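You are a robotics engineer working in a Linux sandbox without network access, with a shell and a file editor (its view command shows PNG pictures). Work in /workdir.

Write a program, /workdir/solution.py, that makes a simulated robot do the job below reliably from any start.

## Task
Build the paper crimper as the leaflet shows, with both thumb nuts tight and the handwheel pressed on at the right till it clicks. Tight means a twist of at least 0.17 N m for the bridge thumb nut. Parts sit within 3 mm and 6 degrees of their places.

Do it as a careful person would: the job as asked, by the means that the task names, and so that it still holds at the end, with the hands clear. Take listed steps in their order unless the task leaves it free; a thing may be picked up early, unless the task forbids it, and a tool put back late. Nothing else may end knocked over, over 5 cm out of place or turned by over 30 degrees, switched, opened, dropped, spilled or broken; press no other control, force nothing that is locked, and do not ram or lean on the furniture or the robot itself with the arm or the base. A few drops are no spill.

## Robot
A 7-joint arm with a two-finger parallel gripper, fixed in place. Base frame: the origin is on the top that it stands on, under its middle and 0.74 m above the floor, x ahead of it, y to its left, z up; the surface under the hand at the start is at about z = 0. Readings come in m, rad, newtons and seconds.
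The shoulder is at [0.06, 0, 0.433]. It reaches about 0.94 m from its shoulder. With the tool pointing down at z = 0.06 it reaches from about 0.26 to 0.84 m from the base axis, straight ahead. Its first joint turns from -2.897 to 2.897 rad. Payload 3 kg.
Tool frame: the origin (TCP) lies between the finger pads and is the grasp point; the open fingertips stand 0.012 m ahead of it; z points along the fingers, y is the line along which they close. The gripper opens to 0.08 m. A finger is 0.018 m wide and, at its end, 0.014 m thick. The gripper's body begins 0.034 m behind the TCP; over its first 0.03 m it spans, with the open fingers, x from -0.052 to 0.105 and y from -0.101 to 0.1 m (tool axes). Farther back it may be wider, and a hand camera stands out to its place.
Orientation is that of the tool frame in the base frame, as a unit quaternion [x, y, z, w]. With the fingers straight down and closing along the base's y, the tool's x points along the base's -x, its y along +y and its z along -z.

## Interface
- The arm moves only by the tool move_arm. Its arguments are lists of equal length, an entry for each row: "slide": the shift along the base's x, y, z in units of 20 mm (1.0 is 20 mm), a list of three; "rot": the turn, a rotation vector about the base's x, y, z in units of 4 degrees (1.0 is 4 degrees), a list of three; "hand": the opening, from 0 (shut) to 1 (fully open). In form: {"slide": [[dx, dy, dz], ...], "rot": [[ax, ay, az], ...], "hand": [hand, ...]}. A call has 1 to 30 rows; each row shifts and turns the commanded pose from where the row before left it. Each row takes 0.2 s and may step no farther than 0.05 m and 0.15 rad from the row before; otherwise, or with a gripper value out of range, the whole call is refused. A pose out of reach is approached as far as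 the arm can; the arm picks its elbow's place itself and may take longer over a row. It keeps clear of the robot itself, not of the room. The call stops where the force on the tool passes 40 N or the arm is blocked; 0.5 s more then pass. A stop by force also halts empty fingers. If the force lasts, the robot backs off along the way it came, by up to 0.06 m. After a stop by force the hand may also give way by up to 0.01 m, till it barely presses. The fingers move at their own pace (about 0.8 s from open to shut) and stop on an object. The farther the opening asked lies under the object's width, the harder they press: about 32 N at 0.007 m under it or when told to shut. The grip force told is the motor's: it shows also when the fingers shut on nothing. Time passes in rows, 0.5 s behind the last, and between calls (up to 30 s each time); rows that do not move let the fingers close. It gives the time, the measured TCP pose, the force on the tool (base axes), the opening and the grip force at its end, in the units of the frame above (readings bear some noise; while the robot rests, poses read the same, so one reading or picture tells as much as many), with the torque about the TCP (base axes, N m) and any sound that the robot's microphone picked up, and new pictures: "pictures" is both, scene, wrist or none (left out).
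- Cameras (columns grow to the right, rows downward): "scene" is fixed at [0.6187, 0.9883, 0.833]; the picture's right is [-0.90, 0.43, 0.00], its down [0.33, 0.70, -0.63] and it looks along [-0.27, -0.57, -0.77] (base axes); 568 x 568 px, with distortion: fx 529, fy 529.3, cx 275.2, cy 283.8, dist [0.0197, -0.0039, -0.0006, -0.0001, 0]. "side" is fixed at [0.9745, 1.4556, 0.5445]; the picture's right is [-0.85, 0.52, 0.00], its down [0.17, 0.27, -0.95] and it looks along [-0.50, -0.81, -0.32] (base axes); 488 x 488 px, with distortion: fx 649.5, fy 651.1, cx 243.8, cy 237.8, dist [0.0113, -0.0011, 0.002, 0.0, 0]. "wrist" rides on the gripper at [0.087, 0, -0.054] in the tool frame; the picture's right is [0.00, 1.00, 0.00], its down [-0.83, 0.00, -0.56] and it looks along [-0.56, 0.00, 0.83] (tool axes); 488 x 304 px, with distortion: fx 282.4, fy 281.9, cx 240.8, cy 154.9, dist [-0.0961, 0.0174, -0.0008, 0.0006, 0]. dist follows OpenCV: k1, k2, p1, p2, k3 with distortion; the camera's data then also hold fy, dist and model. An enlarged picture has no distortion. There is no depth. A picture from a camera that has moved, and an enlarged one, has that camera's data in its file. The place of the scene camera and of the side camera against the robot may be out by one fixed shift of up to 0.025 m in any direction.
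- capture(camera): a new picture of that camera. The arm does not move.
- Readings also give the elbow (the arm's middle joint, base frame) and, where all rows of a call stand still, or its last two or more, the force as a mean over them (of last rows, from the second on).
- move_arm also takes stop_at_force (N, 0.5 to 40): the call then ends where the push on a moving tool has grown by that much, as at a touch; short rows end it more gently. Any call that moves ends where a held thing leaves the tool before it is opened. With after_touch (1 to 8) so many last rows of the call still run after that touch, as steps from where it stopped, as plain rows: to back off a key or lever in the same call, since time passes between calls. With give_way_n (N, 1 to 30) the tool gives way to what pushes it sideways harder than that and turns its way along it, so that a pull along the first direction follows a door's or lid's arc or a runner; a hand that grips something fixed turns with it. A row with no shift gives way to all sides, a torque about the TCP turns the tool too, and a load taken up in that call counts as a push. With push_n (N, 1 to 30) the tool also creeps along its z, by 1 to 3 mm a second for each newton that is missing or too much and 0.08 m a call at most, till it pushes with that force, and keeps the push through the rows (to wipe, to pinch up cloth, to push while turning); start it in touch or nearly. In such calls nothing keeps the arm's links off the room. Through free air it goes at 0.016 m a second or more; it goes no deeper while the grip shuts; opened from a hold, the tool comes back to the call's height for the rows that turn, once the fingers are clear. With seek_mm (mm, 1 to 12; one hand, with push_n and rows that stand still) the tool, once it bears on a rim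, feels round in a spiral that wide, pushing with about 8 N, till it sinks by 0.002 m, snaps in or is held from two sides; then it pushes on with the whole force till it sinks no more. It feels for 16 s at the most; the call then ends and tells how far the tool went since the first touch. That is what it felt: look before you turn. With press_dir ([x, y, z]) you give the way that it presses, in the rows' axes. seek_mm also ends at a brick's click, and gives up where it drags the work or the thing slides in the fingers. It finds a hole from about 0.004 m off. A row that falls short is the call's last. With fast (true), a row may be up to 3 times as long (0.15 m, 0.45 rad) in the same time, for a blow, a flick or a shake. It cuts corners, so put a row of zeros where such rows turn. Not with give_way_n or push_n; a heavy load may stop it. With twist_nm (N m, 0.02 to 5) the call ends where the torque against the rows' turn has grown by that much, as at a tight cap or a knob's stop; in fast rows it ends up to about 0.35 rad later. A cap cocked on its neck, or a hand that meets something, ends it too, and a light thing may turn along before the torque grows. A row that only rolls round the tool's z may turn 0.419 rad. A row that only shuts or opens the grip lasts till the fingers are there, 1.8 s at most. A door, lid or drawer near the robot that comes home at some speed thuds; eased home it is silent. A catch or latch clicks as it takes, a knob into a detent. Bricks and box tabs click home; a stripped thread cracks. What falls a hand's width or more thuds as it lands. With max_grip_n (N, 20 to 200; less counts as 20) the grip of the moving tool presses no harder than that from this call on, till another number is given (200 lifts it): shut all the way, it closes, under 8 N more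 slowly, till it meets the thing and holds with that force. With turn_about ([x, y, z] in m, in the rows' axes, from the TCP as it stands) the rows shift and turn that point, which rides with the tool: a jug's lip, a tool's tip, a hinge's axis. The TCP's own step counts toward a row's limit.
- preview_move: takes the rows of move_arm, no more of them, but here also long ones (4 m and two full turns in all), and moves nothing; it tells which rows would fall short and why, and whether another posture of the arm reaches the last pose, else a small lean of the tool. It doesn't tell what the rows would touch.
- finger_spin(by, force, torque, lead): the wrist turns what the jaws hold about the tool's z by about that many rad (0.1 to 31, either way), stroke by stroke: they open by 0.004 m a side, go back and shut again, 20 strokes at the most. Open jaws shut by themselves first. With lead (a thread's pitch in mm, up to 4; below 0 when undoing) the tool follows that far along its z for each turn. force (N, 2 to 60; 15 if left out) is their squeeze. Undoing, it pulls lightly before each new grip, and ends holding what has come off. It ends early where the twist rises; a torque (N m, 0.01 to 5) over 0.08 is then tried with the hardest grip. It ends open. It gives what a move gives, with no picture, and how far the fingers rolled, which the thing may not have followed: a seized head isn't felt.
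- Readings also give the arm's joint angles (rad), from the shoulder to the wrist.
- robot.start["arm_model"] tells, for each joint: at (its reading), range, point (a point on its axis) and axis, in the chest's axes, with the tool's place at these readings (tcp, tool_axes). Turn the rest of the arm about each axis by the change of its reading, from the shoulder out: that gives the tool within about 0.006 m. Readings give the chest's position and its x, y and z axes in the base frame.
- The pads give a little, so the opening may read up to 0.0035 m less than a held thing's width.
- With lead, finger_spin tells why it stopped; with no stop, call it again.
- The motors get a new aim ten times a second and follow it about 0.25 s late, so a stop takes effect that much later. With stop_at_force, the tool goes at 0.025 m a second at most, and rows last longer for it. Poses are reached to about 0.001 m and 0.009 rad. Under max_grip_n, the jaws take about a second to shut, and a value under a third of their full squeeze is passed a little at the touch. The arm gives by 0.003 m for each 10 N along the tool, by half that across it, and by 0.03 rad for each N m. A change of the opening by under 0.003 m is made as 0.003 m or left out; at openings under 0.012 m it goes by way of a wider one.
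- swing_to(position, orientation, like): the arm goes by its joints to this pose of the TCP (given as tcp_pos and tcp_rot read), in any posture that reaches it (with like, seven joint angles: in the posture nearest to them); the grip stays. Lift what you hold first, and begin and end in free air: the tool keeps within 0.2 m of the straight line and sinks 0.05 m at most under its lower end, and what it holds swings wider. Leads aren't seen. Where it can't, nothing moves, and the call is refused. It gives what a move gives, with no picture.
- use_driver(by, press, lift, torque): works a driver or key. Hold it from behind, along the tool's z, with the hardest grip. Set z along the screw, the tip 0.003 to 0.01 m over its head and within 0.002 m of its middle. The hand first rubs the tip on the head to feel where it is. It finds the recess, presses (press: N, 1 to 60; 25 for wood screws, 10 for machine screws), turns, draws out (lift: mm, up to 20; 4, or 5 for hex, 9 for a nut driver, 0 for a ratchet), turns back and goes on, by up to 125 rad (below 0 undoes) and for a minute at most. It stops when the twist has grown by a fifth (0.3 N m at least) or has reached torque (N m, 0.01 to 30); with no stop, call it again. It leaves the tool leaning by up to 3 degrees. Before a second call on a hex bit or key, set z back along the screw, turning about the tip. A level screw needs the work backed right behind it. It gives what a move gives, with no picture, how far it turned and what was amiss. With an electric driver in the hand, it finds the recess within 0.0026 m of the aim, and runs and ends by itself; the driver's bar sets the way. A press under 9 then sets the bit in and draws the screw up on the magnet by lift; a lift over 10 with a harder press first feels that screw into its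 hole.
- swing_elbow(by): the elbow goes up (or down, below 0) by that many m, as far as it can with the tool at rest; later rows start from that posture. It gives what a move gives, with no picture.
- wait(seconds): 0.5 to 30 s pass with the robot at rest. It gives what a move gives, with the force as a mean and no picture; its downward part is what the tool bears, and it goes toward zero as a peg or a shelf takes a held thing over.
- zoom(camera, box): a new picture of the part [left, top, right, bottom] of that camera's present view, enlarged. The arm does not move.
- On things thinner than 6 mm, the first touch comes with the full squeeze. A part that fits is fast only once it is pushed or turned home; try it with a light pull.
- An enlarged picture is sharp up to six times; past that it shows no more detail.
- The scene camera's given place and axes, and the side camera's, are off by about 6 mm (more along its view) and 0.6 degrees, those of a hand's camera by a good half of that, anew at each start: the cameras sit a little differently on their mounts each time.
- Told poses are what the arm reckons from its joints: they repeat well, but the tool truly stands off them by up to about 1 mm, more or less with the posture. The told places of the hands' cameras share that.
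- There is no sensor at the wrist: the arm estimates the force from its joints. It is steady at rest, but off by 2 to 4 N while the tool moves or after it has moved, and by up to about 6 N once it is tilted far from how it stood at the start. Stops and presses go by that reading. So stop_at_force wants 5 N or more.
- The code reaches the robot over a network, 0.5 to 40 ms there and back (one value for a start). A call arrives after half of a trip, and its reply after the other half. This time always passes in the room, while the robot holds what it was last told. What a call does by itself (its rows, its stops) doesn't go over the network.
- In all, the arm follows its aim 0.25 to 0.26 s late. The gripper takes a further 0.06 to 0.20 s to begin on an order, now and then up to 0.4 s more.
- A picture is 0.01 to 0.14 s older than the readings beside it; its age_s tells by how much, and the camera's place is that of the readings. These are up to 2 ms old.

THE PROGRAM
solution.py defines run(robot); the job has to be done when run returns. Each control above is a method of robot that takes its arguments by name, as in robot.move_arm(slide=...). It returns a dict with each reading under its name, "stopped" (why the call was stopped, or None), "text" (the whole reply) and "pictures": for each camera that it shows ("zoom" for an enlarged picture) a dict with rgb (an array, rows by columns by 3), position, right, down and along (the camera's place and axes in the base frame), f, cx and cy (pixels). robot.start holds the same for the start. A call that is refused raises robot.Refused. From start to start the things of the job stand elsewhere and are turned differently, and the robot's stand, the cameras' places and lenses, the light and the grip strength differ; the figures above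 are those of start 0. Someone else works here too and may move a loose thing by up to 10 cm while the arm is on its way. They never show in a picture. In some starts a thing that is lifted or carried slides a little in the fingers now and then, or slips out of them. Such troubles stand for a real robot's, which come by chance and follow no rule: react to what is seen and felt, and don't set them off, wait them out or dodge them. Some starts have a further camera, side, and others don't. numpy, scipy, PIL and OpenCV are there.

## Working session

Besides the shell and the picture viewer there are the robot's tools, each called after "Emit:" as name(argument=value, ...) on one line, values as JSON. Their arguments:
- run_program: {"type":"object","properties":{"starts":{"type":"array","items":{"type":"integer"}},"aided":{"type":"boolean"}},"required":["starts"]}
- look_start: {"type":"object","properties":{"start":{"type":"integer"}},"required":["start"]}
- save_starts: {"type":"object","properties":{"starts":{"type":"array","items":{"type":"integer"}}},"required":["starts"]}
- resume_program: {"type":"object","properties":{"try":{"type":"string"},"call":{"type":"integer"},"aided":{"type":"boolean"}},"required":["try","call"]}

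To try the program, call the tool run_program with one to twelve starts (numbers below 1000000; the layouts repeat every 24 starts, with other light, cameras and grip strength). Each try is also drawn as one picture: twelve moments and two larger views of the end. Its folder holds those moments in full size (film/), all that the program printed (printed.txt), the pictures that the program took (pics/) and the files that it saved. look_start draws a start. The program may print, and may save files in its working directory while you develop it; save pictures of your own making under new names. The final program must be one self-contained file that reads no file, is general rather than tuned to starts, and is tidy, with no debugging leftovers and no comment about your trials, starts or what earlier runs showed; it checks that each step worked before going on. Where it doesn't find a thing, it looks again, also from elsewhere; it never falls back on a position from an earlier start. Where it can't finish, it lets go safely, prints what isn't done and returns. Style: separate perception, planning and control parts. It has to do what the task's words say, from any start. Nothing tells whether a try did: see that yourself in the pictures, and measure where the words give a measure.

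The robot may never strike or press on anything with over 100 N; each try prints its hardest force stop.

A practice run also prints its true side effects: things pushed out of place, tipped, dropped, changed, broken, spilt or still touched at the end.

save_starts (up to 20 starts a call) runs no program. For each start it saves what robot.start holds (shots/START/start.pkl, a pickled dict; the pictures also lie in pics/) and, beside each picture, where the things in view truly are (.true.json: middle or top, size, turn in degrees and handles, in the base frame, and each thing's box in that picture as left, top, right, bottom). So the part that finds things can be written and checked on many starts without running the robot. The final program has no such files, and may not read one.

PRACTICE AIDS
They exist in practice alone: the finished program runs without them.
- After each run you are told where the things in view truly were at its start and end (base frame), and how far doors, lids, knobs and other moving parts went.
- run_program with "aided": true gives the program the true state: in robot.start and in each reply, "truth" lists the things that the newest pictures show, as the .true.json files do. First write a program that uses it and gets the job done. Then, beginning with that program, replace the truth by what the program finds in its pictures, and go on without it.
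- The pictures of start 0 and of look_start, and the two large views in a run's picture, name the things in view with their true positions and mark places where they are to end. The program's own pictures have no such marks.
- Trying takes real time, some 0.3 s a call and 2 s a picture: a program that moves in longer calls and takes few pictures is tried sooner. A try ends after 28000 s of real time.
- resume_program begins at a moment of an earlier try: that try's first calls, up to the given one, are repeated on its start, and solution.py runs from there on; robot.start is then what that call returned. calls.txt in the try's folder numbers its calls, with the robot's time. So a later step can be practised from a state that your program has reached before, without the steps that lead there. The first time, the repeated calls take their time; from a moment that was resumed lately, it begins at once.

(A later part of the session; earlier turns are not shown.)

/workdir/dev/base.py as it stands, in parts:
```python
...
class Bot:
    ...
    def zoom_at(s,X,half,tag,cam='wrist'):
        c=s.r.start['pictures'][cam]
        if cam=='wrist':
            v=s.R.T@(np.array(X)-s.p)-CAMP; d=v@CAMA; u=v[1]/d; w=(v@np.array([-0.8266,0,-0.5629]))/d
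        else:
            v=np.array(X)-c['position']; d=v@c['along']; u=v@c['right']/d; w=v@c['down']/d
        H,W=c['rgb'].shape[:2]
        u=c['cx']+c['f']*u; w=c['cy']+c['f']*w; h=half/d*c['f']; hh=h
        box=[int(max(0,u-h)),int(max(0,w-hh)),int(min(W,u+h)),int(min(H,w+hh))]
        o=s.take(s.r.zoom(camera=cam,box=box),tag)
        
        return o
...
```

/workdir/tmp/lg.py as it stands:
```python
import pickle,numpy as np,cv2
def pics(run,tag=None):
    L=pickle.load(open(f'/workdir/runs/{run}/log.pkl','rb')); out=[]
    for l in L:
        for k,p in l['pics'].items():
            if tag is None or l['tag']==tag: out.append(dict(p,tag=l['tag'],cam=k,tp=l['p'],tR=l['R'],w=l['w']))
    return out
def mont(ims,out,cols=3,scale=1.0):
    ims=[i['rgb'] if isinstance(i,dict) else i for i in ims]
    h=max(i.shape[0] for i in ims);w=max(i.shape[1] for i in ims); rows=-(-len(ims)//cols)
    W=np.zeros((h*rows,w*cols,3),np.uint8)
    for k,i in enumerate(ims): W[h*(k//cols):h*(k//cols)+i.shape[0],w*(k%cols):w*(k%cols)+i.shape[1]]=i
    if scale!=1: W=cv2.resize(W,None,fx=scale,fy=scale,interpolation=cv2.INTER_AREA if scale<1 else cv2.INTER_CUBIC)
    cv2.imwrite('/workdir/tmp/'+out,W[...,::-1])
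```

View /workdir/tmp/a.png

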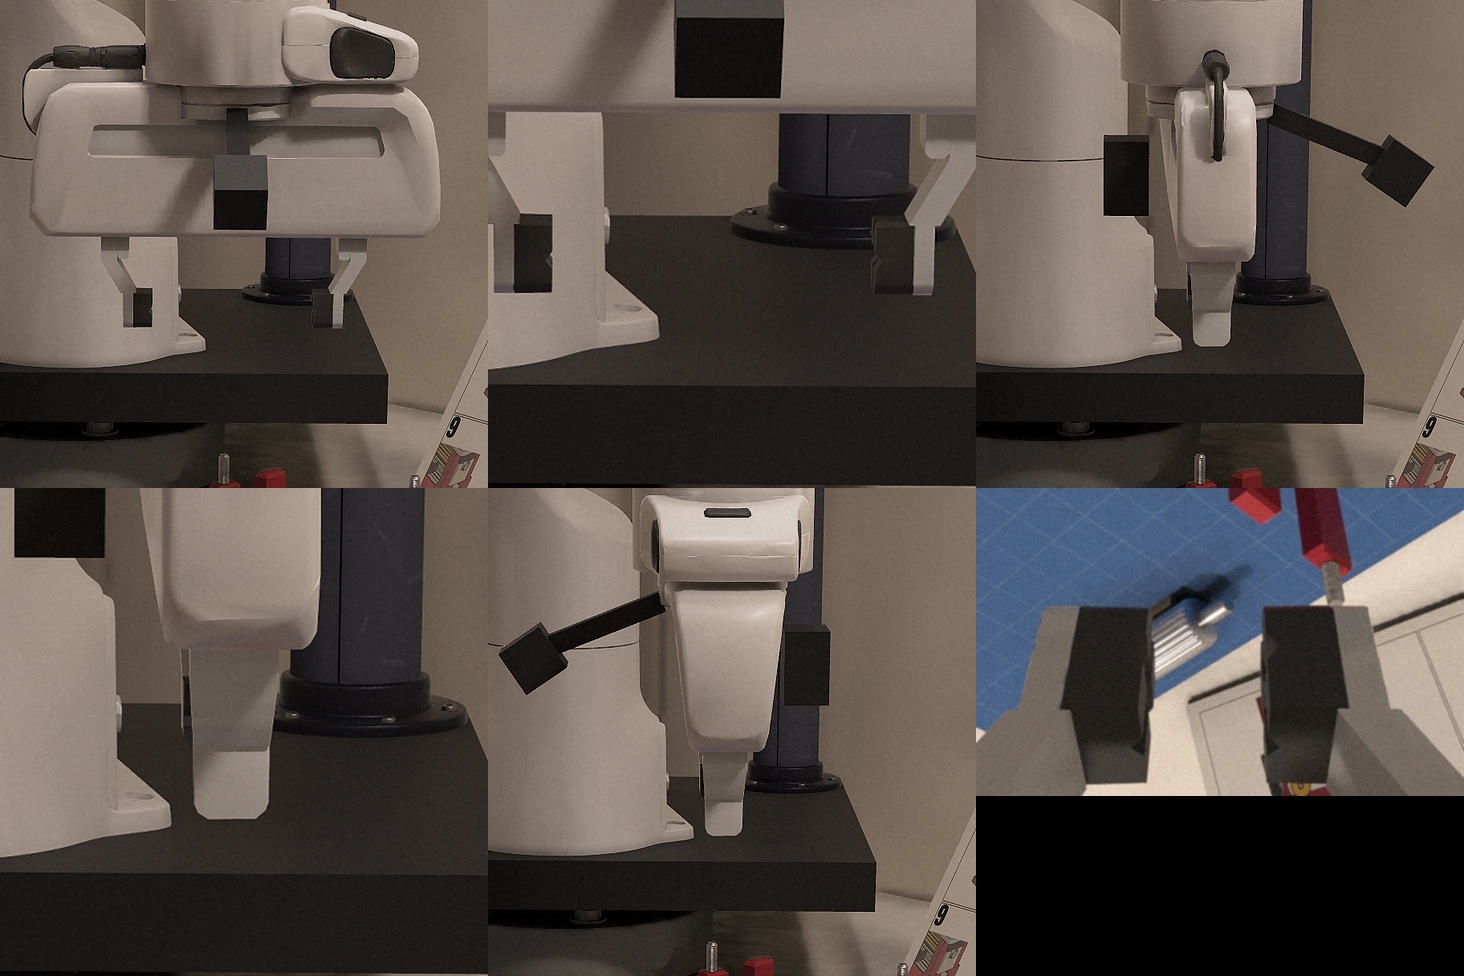

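View /workdir/tmp/b.png

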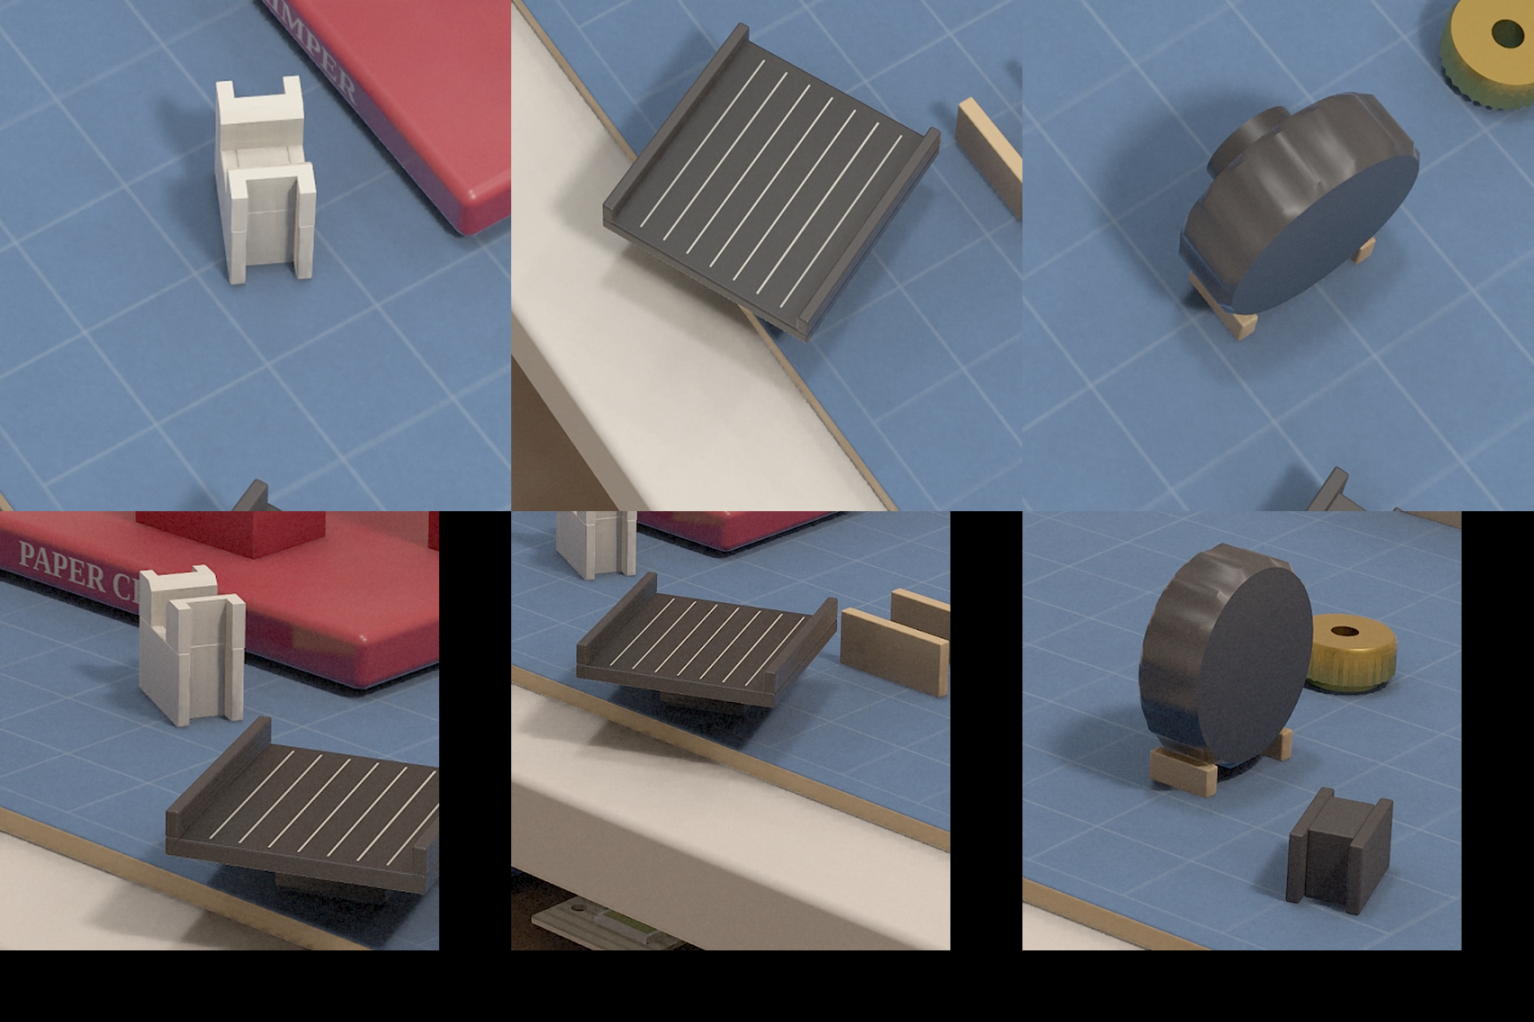

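```bash
cd /workdir/tmp; python3 -c "
from lg import *
P=pics('004_start5','frame'); print(len(P))
g=lambda p:(255*(p['rgb']/255.)**0.6).astype(np.uint8)
W=P[2:]
mont([g(W[i]) for i in (1,2,3,5,6,7,13,14,15,21,22,23)],'a.png',3,1.1)
"
```

```text
54
```

View /workdir/tmp/a.png

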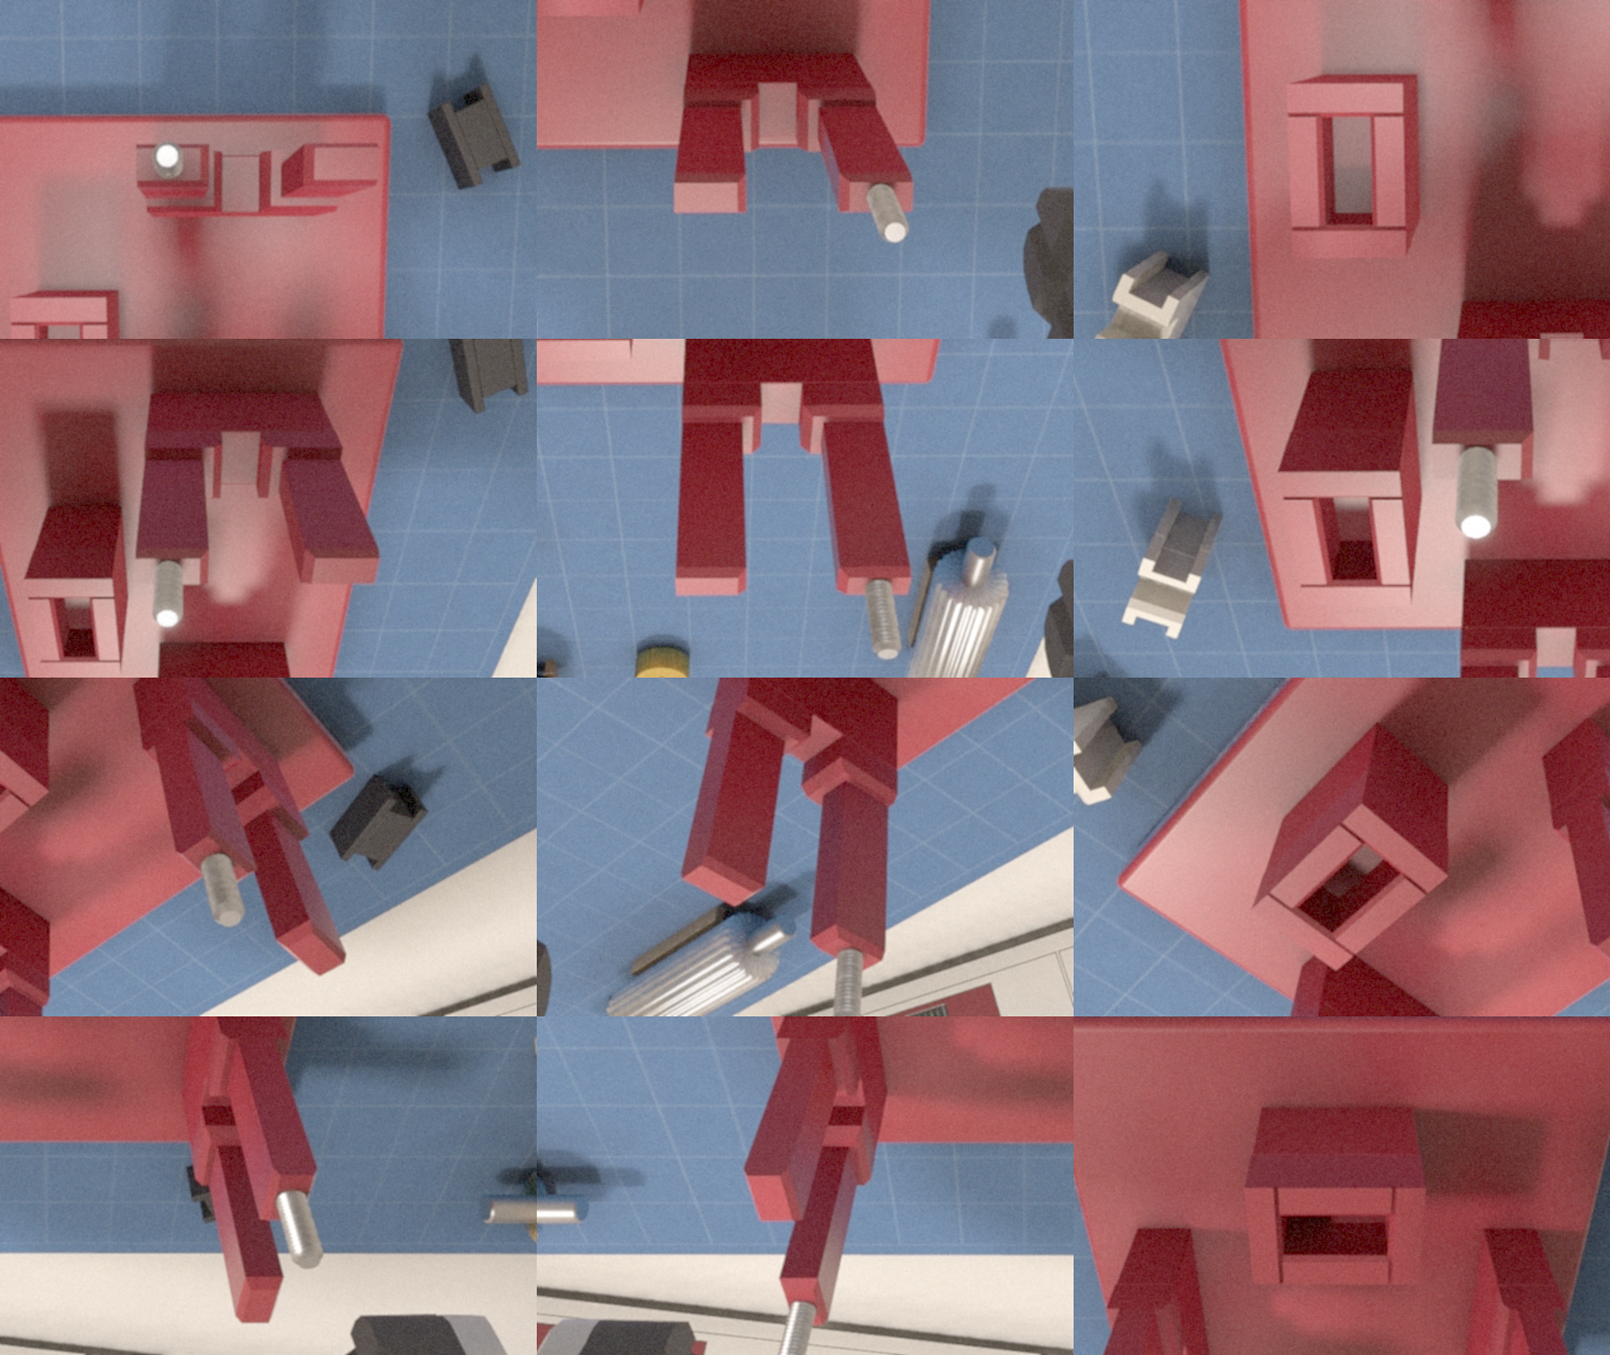

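```bash
cd /workdir; cat > dev/fit0.py <<'EOF'
import numpy as np, cv2
from scipy.spatial import ConvexHull
from scipy.spatial.transform import Rotation as Rot
def rv(v): return Rot.from_rotvec(v).as_matrix()
def lg(R): return Rot.from_matrix(R).as_rotvec()
def Rz(a): return rv([0,0,a])
def unit(v): return v/np.maximum(np.linalg.norm(v,axis=-1,keepdims=True),1e-12)
def stack(*levels):
    return np.array([(x,y,z) for z,x0,x1,y0,y1 in levels for x in (x0,x1) for y in (y0,y1)],float)
def box(x0,x1,y0,y1,z0,z1): return stack((z0,x0,x1,y0,y1),(z1,x0,x1,y0,y1))
def slab_x(x0,x1,yz): return np.array([(x,y,z) for x in (x0,x1) for y,z in yz],float)
def slab_y(y0,y1,xz): return np.array([(x,y,z) for y in (y0,y1) for x,z in xz],float)
def lathe(prof,at=(0,0,0),axis=2,n=36):
    a=np.arange(n)*2*np.pi/n
    V=np.concatenate([np.c_[r*np.cos(a),r*np.sin(a),np.full(n,h)] for h,r in prof])
    return np.roll(V,(axis+1)%3,axis=1)+at
def rounded(hx,hy,r,z):
    a=np.radians(np.arange(0,91,10.)); q=np.c_[hx-r+r*np.cos(a),hy-r+r*np.sin(a),np.full(len(a),z)]
    return np.concatenate([q*[sx,sy,1] for sx in(1,-1) for sy in(1,-1)])
def pillow(hx,hy,z0,z1,r,e):
    return np.concatenate([rounded(hx-e+e*np.cos(t),hy-e+e*np.cos(t),r-e+e*np.cos(t)+.01,z+s*(e*np.sin(t)-e)) for z,s in((z0,-1),(z1,1)) for t in np.radians(np.arange(0,91,10.))])
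class Shape:
    def __init__(s,solids,marks=(),gap=1.5):
        s.V=np.concatenate(list(solids)+list(marks))*1e-3; off=0; planes=[]; E=[]
        for k,V in enumerate(solids):
            h=ConvexHull(V*1e-3); eq=h.equations
            planes.append(eq[np.unique(np.round(eq,5)+0.,axis=0,return_index=True)[1]])
            for f,(tri,nb) in enumerate(zip(h.simplices,h.neighbors)):
                for m,g in enumerate(nb):
                    c=eq[f,:3]@eq[g,:3]
                    if g>f and c<0.99999: E.append((*(np.delete(tri,m)+off),*eq[f,:3],*eq[g,:3],c>0.975,k))
            off+=len(V)
        for V in marks:
            for i in range(len(V)): E.append((off+i,off+(i+1)%len(V),0,0,1,0,0,1,0,-1))
            off+=len(V)
        E=np.array(E); s.planes=np.concatenate(planes); s.first=np.cumsum([0]+[len(p) for p in planes[:-1]])
        I=E[:,:2].astype(int); L=np.linalg.norm(s.V[I[:,0]]-s.V[I[:,1]],axis=1)*1e3/gap
        cs=np.r_[0,np.cumsum(L)]; at=np.arange(.5,cs[-1]); e=np.searchsorted(cs,at)-1
        s.I=I[e]; s.s=np.clip((at-cs[e])/L[e],0,1)[:,None]; E=E[e]
        s.P=s.pts(s.V); s.T=unit(s.V[s.I[:,1]]-s.V[s.I[:,0]]); s.A=E[:,2:5]; s.B=E[:,5:8]; s.smooth=E[:,8]>0; own=E[:,9].astype(int)
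        a=(np.arange(16)+.5)*np.pi/8; U=np.cross(s.T,s.A)
        ring=s.P[:,None]+1e-4*(np.cos(a)[:,None]*s.A[:,None]+np.sin(a)[:,None]*U[:,None])
        ins=np.stack([(ring@p[:,:3].T+p[:,3]).max(2)<0 for p in planes],2)
        fu=ins.any(2).mean(1); fo=ins[np.arange(len(own)),:,own].mean(1)
        keep=(own<0)|(fu==fo)|(fu<.45)|((fu>.6)&(fu<.9))
        s.concave=(fu>.6)&(own>=0); s.own=own
        for k in('I','s','P','T','A','B','smooth','concave','own'): setattr(s,k,getattr(s,k)[keep])
    def pts(s,V): return V[s.I[:,0]]*(1-s.s)+V[s.I[:,1]]*s.s
    def hides(s,P,C):
        D=unit(C-P); a=P@s.planes[:,:3].T+s.planes[:,3]+2e-5; b=D@s.planes[:,:3].T
        b[np.abs(b)<1e-9]=1e-9; t=-a/b
        t0=np.maximum.reduceat(np.where(b<0,t,-9),s.first,axis=1); t1=np.minimum.reduceat(np.where(b>0,t,9),s.first,axis=1)
        return ((t1>t0)&(t1>2e-4)).any(1)
    def visible(s,C):
        D=C-s.P; a=(D*s.A).sum(1); b=(D*s.B).sum(1)
        i=np.flatnonzero(np.where(s.smooth,a*b<0,(a>0)|(b>0)|(s.own<0)))
        return i[~s.hides(s.P[i],C)]
class View:
    def __init__(s,p):
        s.R=np.stack([p['right'],p['down'],p['along']],1); u,_,v=np.linalg.svd(s.R); s.R=u@v
        s.C=np.array(p['position']); s.f=p['f']; s.c=np.array([p['cx'],p['cy']]); s.rgb=p['rgb']; s.h,s.w=s.rgb.shape[:2]
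        s.img=cv2.GaussianBlur(np.sqrt(s.rgb.astype(np.float32)+12)*16,(0,0),0.9)
        s.R0=s.R.copy(); s.C0=s.C.copy(); s.tR=p.get('tR'); s.p=p
        s.noise=np.median(np.linalg.norm(s.img[:,2:]-s.img[:,:-2],axis=2))
    def proj(s,X):
        c=(X-s.C)@s.R; return s.c+s.f*c[...,:2]/c[...,2:],c[...,2]
def measure(v,sh,R,t,reach,P=None):
    i=sh.visible(R.T@(v.C-t)); X=(sh.P if P is None else P)[i]@R.T+t; uv,z=v.proj(X)
    ok=(z>.01)&(uv>4).all(1)&(uv<[v.w-5,v.h-5]).all(1); i,X,uv,z=i[ok],X[ok],uv[ok],z[ok]
    if len(i)==0: return None
    tan=unit(v.proj(X+1e-4*sh.T[i]@R.T)[0]-uv); nrm=tan[:,::-1]*[1,-1]
    k=np.arange(-reach-2,reach+3.); xy=(uv[:,None,None]+k[:,None,None]*nrm[:,None,None]+np.arange(-3,3.1,1.5)[:,None]*tan[:,None,None]).astype(np.float32)
    xy=xy.reshape(len(i),-1,2); pr=cv2.remap(v.img,xy[...,0],xy[...,1],cv2.INTER_LINEAR,borderMode=cv2.BORDER_REPLICATE).reshape(len(i),len(k),5,3).mean(2)
    g=np.linalg.norm(pr[:,2:]-pr[:,:-2],axis=2); a,m,b=g[:,:-2],g[:,1:-1],g[:,2:]
    off=k[2:-2]+.5*(a-b)/np.minimum(a-2*m+b,-1e-6)
    sc=np.where((m>=a)&(m>b)&(m>1.8*v.noise),np.sqrt(m)*np.exp(-.5*(off/(.6*reach))**2),0); j=sc.argmax(1); n=np.arange(len(i))
    w=np.where(sc[n,j]>0,np.minimum(1,m[n,j]/(6*v.noise)),0); off=np.where(w>0,off[n,j],0)
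    G=(np.c_[nrm*v.f,-((uv-v.c)*nrm).sum(1)]/z[:,None])@v.R.T
    return dict(i=i,X=X,uv=uv,nrm=nrm,off=off,w=w,G=G)
def draw(v,sh,R,t,scale=2,gamma=.6):
    im=(255*(v.rgb/255.)**gamma).astype(np.uint8); im=cv2.resize(im,None,fx=scale,fy=scale,interpolation=cv2.INTER_CUBIC)
    m=measure(v,sh,R,t,3)
    if m:
        for u,w,o in zip(m['uv'],m['w'],m['off']):
            cv2.circle(im,tuple(np.round(((u+.5)*scale-.5)*16).astype(int)),16,(0,255,0) if w>0 and abs(o)<1 else (255,255,0),-1,cv2.LINE_AA,4)
    return im
def bundle(views,build,par,free,R,t,sched,mount=None,gap=1.5,sv=(4e-4,1.5e-3),sm=(4e-3,8e-3),so=None):
    """object pose + camera mount + per-view tool error + dimensions"""
    par=dict(par); nv=len(views); nf=len(free); x=np.zeros(6+6*nv); 
    if mount is not None: x[:6]=mount
    for k,v in enumerate(views): x[6+6*k:12+6*k]=getattr(v,'e',np.zeros(6))
    def apply():
        for k,v in enumerate(views):
            v.e=x[6+6*k:12+6*k].copy(); d=v.e+(x[:6] if v.p['wrist'] else 0)
            v.C=v.C0+v.tR@d[:3]; v.R=rv(v.tR@d[3:])@v.R0
    p0=dict(par); R0,t0=R.copy(),t.copy()
    for reach in sched:
        apply(); sh=Shape(*build(par),gap=gap); dP=[]
        for f in free:
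            so_,mk=build(dict(par,**{f:par[f]+.01})); dP.append((sh.pts(np.concatenate(list(so_)+list(mk))*1e-3)-sh.P)/.01)
        n=12+6*nv+nf; H=np.zeros((n,n)); g=np.zeros(n); res=[]
        for k,v in enumerate(views):
            m=measure(v,sh,R,t,reach)
            if m is None: continue
            G=m['G']; Jc=-np.c_[G@v.tR,np.cross(m['X']-v.C,G)@v.tR]
            J=np.c_[Jc*v.p['wrist'],Jc,G,np.cross(m['X']-t,G),np.array([((d[m['i']]@R.T)*G).sum(1) for d in dP]).reshape(nf,len(G)).T]
            idx=np.r_[0:6,6+6*k:12+6*k,6+6*nv:n]; w=m['w']/(1+(m['off']/(reach*.25))**2)/ (reach*.7)**2
            H[np.ix_(idx,idx)]+=J.T@(J*w[:,None]); g[idx]+=J.T@(w*m['off']); res.append(m['off'][m['w']>0])
        sg=np.r_[np.repeat(sm,3),np.concatenate([np.repeat(sv if v.p['wrist'] else (.02,.02),3) for v in views]),so if so is not None else np.full(6,1.),np.full(nf,3.)]
        cur=np.r_[x,t-t0,lg(R@R0.T),[par[f]-p0[f] for f in free]]
        H+=np.diag(sg**-2.); g-=cur/sg**2; d=np.linalg.solve(H,g)
        x+=d[:6+6*nv]; t=t+d[6+6*nv:9+6*nv]; R=rv(d[9+6*nv:12+6*nv])@R
        for j,f in enumerate(free): par[f]+=d[12+6*nv+j]
    apply(); res=np.concatenate(res); sd=np.sqrt(np.diag(np.linalg.inv(H)))
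    print('med',np.median(abs(res)).round(3),len(res),'mount',(x[:6]*1e3).round(2),'t',(t*1e3).round(2),'rot',np.degrees(lg(R)).round(2))
    if nf: print({f:f'{par[f]:.2f}~{sd[12+6*nv+j]:.2f}' for j,f in enumerate(free)})
    return par,R,t,x[:6]
EOF
cat > tmp/ff.py <<'EOF'
import sys; sys.path.insert(0,'/workdir/dev')
from fit0 import *; from lg import pics,mont
import pickle
def frame(p):
    g=type('P',(),p); S=[pillow(g.bx,g.by,g.b0,g.b1,g.br,g.br)]; yc=g.yc
    for sx in(1,-1):
        S.append(box(sx*g.w0,sx*g.w1,yc-g.wy,yc+g.wy,g.b1,g.z0))
        for sy in(1,-1):
            S.append(slab_x(sx*g.w0,sx*g.w1,[(yc+sy*y,z) for y,z in[(g.s0,g.z0),(g.wy,g.z0),(g.wy,g.z2),(g.s1,g.z2),(g.s0,g.z1)]]))
            S.append(stack(*[(z,sx*(g.p0+d),sx*(g.p1-d),yc+sy*(g.g+e),yc+sy*(g.wy-f)) for z,d,e,f in[(g.z2,0,0,0),(g.z3,0,0,0),(g.z4,g.dx,g.dy,g.dy2)]]))
        S.append(lathe([(g.z4,g.sr),(g.z5,g.sr),(g.z6,g.st)],(sx*g.sx,yc+sx*g.sy,0)))
    S.append(box(-g.kx,g.kx,g.ky-g.kh,g.ky+g.kh,g.b1,g.k0))
    for s in(1,-1):
        S.append(slab_y(g.ky-g.kh,g.ky+g.kh,[(s*x,z) for x,z in[(g.ix,g.k0),(g.kx,g.k0),(g.kx,g.k2),(g.ix+g.kc,g.k2),(g.ix,g.k1)]]))
        S.append(slab_x(-g.ix,g.ix,[(g.ky+s*y,z) for y,z in[(g.iy,g.k0),(g.kh,g.k0),(g.kh,g.k2),(g.iy+g.kc,g.k2),(g.iy,g.k1)]]))
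    return S,[]
par=dict(bx=75,by=67.5,b0=0,b1=12,br=2.5,yc=20,w0=45,w1=59,wy=25,z0=42,z1=48,z2=52,s0=5.3,s1=8,p0=47.5,p1=56.5,g=10,z3=96,z4=99,dx=1,dy=1,dy2=0.01,sr=3,st=2,z5=114.5,z6=116,sx=52,sy=17,kx=20,ky=-35,kh=13,k0=32,k1=46,k2=48,ix=13,iy=5,kc=2)
if __name__=='__main__':
    P=pics('004_start5','frame'); V=[]
    for k,p in enumerate(P):
        p['wrist']=k>=2; V.append(View(p))
    R=Rz(np.radians(45)); t=np.array([.5,.136,.006])
    W=V[2::4]
    par,R,t,m=bundle(W,frame,par,[],R,t,[10,8,6,4,4])
    sh=Shape(*frame(par))
    mont([draw(W[i],sh,R,t,1.7) for i in(0,1,3,5)],'a.png',2)
EOF
cd tmp; time python3 ff.py
```

```text
med 1.14 21775 mount [  1.88  -0.45  -1.83 -11.47  -8.57  -1.28] t [499.61 136.11   7.91] rot [ 0.8   0.4  44.77]
real	0m6.908s
user	0m6.234s
sys	0m2.724s
```

View /workdir/tmp/a.png

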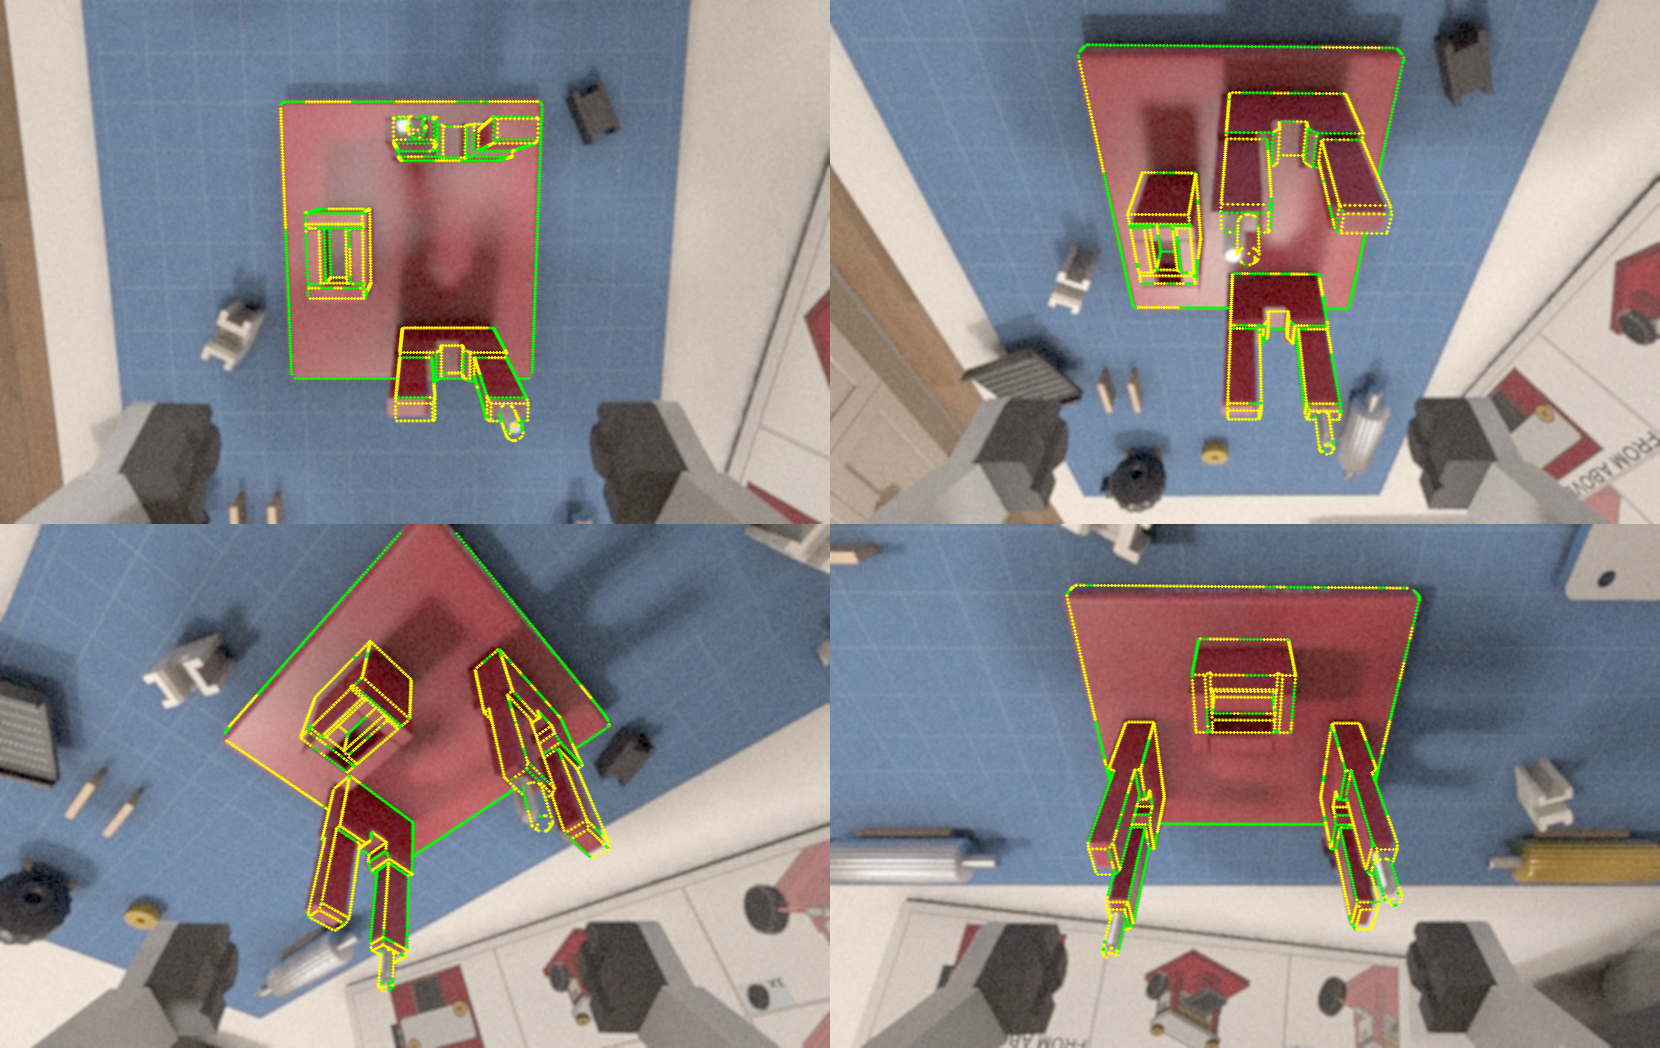

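```bash
cd /workdir; python3 - <<'EOF'
s=open('dev/fit0.py').read()
s=s.replace("par=dict(par); nv=len(views); nf=len(free); x=np.zeros(6+6*nv); ","par=dict(par); keys=list(dict.fromkeys(tuple(v.C0.round(4)) for v in views)); grp=[keys.index(tuple(v.C0.round(4))) for v in views]; lead=[views[grp.index(k)] for k in range(len(keys))]; nv=len(keys); nf=len(free); x=np.zeros(6+6*nv)")
s=s.replace("for k,v in enumerate(views): x[6+6*k","for k,v in enumerate(lead): x[6+6*k").replace("for k,v in enumerate(views):","for k,v in zip(grp,views):").replace("(.02,.02),3) for v in views]","(.02,.02),3) for v in lead]")
open('dev/fit0.py','w').write(s)
EOF
cat > tmp/ff2.py <<'EOF'
from ff import *
P=pics('004_start5','frame'); V=[]
for k,p in enumerate(P):
    p['wrist']=k>=2; V.append(View(p))
R=Rz(np.radians(45)); t=np.array([.5,.136,.006]); so=np.r_[.003,.003,1e-5,1e-4,1e-4,.1]
W=V[2::4]
par.update(yc=18.5,ky=-36.5,k0=38,k1=52,k2=54,z0=44,z1=50,z2=54,z3=97,z4=100,sy=17.5)
par,R,t,m=bundle(W,frame,par,['yc','ky','b1','w0','w1','wy','z4','z3','k2','kx','kh','sx','sy','z2','z0','g','p0','p1'],R,t,[10,8,6,4,4,3],so=so)
fr=[k for k in par if k not in('dy2','b0')]
par,R,t,m=bundle(V[2:],frame,par,fr,R,t,[8,6,5,4,3,3,2,2],mount=m,so=so,gap=1)
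pickle.dump((par,R,t,m,[(v.C,v.R) for v in V]),open('frame.pkl','wb'))
sh=Shape(*frame(par),gap=.8)
mont([draw(V[2+i],sh,R,t,1.7) for i in(5,7,14,15)],'a.png',2)
EOF
cd tmp; time python3 ff2.py
```

```text
bash:  1368 Killed                     python3 ff2.py

real	0m47.973s
user	0m34.060s
sys	0m18.535s
```

View /workdir/tmp/a.png

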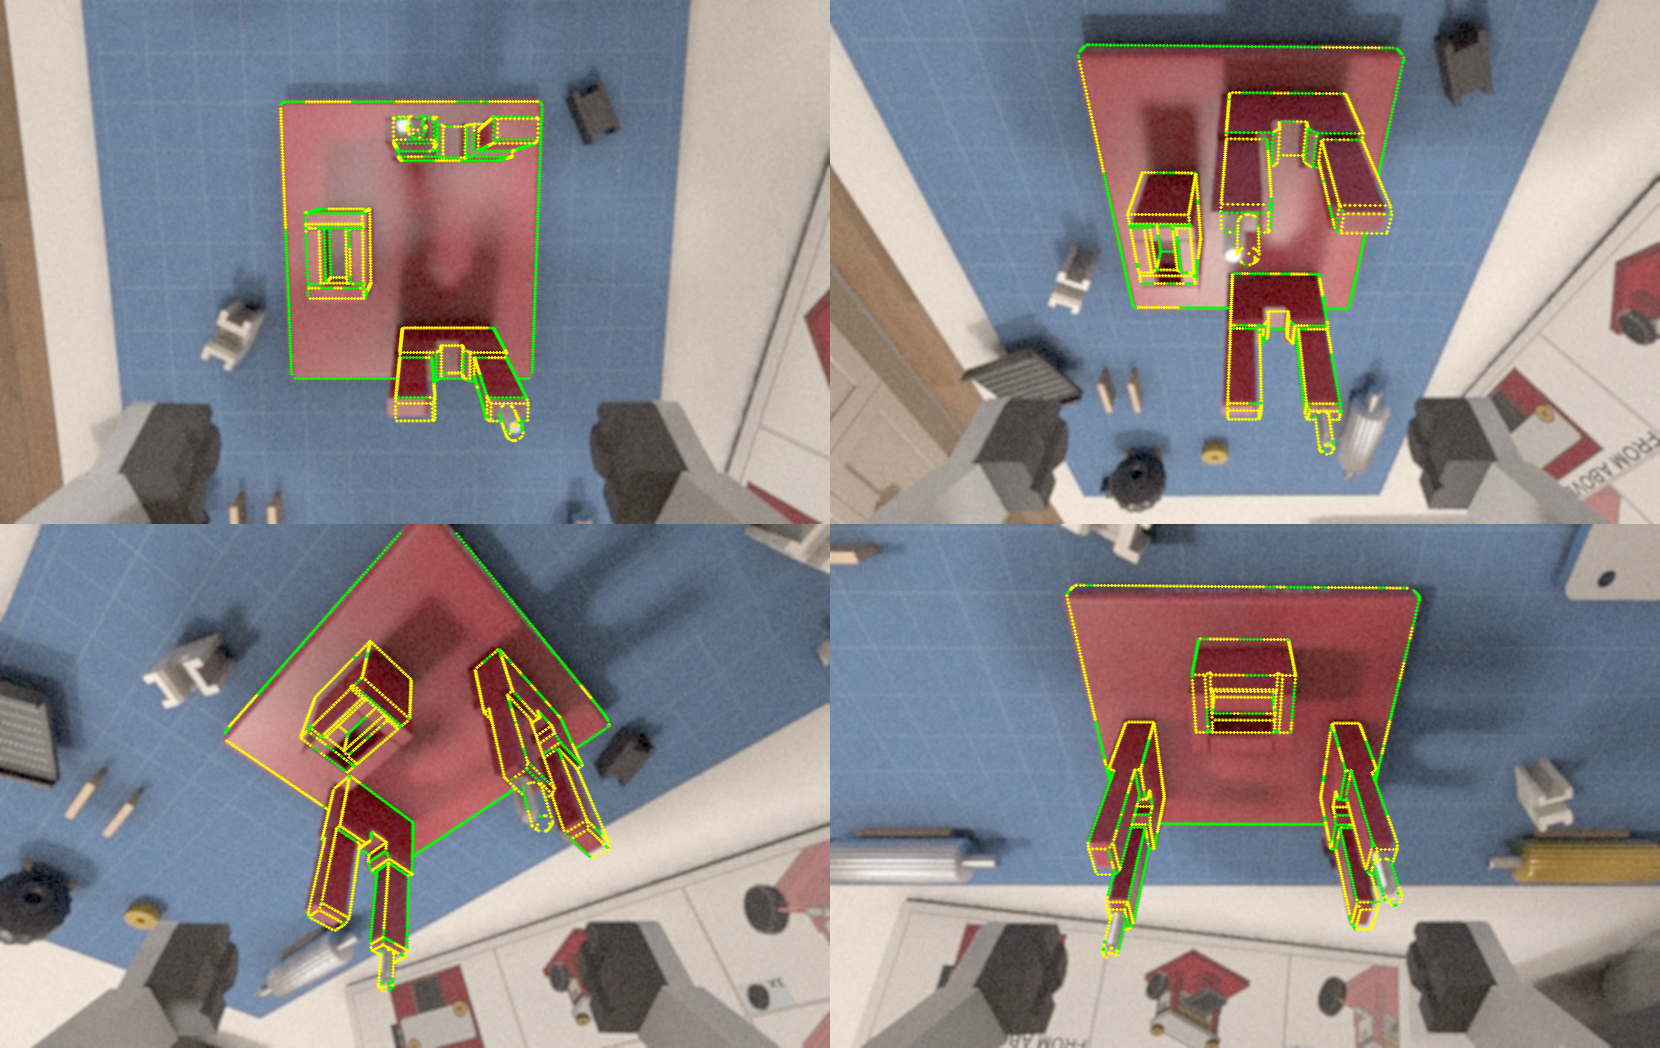

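```bash
cd /workdir; python3 - <<'EOF'
s=open('dev/fit0.py').read()
s=s.replace("np.arange(0,91,10.)","np.arange(0,91,22.5)").replace("c>0.975,k","c>0.91 and len(V)>20,k").replace("n=36","n=24")
s=s.replace("ins=np.stack([(ring@p[:,:3].T+p[:,3]).max(2)<0 for p in planes],2)","ins=np.stack([np.stack([(ring[:,j]@p[:,:3].T+p[:,3]).max(1)<0 for j in range(16)],1) for p in planes],2)")
s=s.replace("V=np.concatenate([np.c_[r*np.cos(a),r*np.sin(a),np.full(n,h)] for h,r in prof])","k=2/(1+np.cos(np.pi/n)); V=np.concatenate([np.c_[k*r*np.cos(a),k*r*np.sin(a),np.full(n,h)] for h,r in prof])")
open('dev/fit0.py','w').write(s)
EOF
cd tmp; time python3 ff2.py
```

```text
med 0.482 22088 mount [ 1.53  1.39 -0.94 -4.14 -9.31 -1.14] t [499.55 136.36   6.  ] rot [-0.    0.   45.08]
{'yc': '17.58~0.06', 'ky': '-34.34~0.10', 'b1': '14.58~0.21', 'w0': '43.61~0.06', 'w1': '58.90~0.08', 'wy': '25.88~0.04', 'z4': '98.93~0.18', 'z3': '97.65~0.20', 'k2': '55.80~0.24', 'kx': '20.05~0.09', 'kh': '13.95~0.12', 'sx': '51.33~0.10', 'sy': '18.80~0.08', 'z2': '54.56~0.21', 'z0': '43.44~0.30', 'g': '10.39~0.04', 'p0': '46.90~0.06', 'p1': '55.55~0.07'}
med 0.326 71969 mount [ 4.6   1.98 -6.55 -2.63 -7.67  1.46] t [499.57 136.46   6.  ] rot [-0.    0.   45.02]
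{'bx': '77.36~0.28', 'by': '69.52~0.25', 'b1': '14.35~0.17', 'br': '3.75~0.09', 'yc': '17.99~0.07', 'w0': '44.49~0.16', 'w1': '60.62~0.22', 'wy': '26.64~0.10', 'z0': '43.84~0.18', 'z1': '51.95~0.19', 'z2': '54.87~0.19', 's0': '5.51~0.02', 's1': '7.89~0.03', 'p0': '47.91~0.17', 'p1': '57.09~0.20', 'g': '10.64~0.04', 'z3': '98.65~0.30', 'z4': '100.93~0.31', 'dx': '1.08~0.01', 'dy': '1.95~0.03', 'sr': '3.08~0.02', 'st': '2.08~0.02', 'z5': '115.69~0.36', 'z6': '117.36~0.36', 'sx': '52.49~0.19', 'sy': '19.55~0.07', 'kx': '20.56~0.07', 'ky': '-33.57~0.12', 'kh': '13.43~0.05', 'k0': '42.42~0.23', 'k1': '57.25~0.20', 'k2': '59.12~0.20', 'ix': '12.95~0.05', 'iy': '5.61~0.03', 'kc': '1.02~0.02'}
real	0m11.897s
user	0m20.926s
sys	0m2.117s
```

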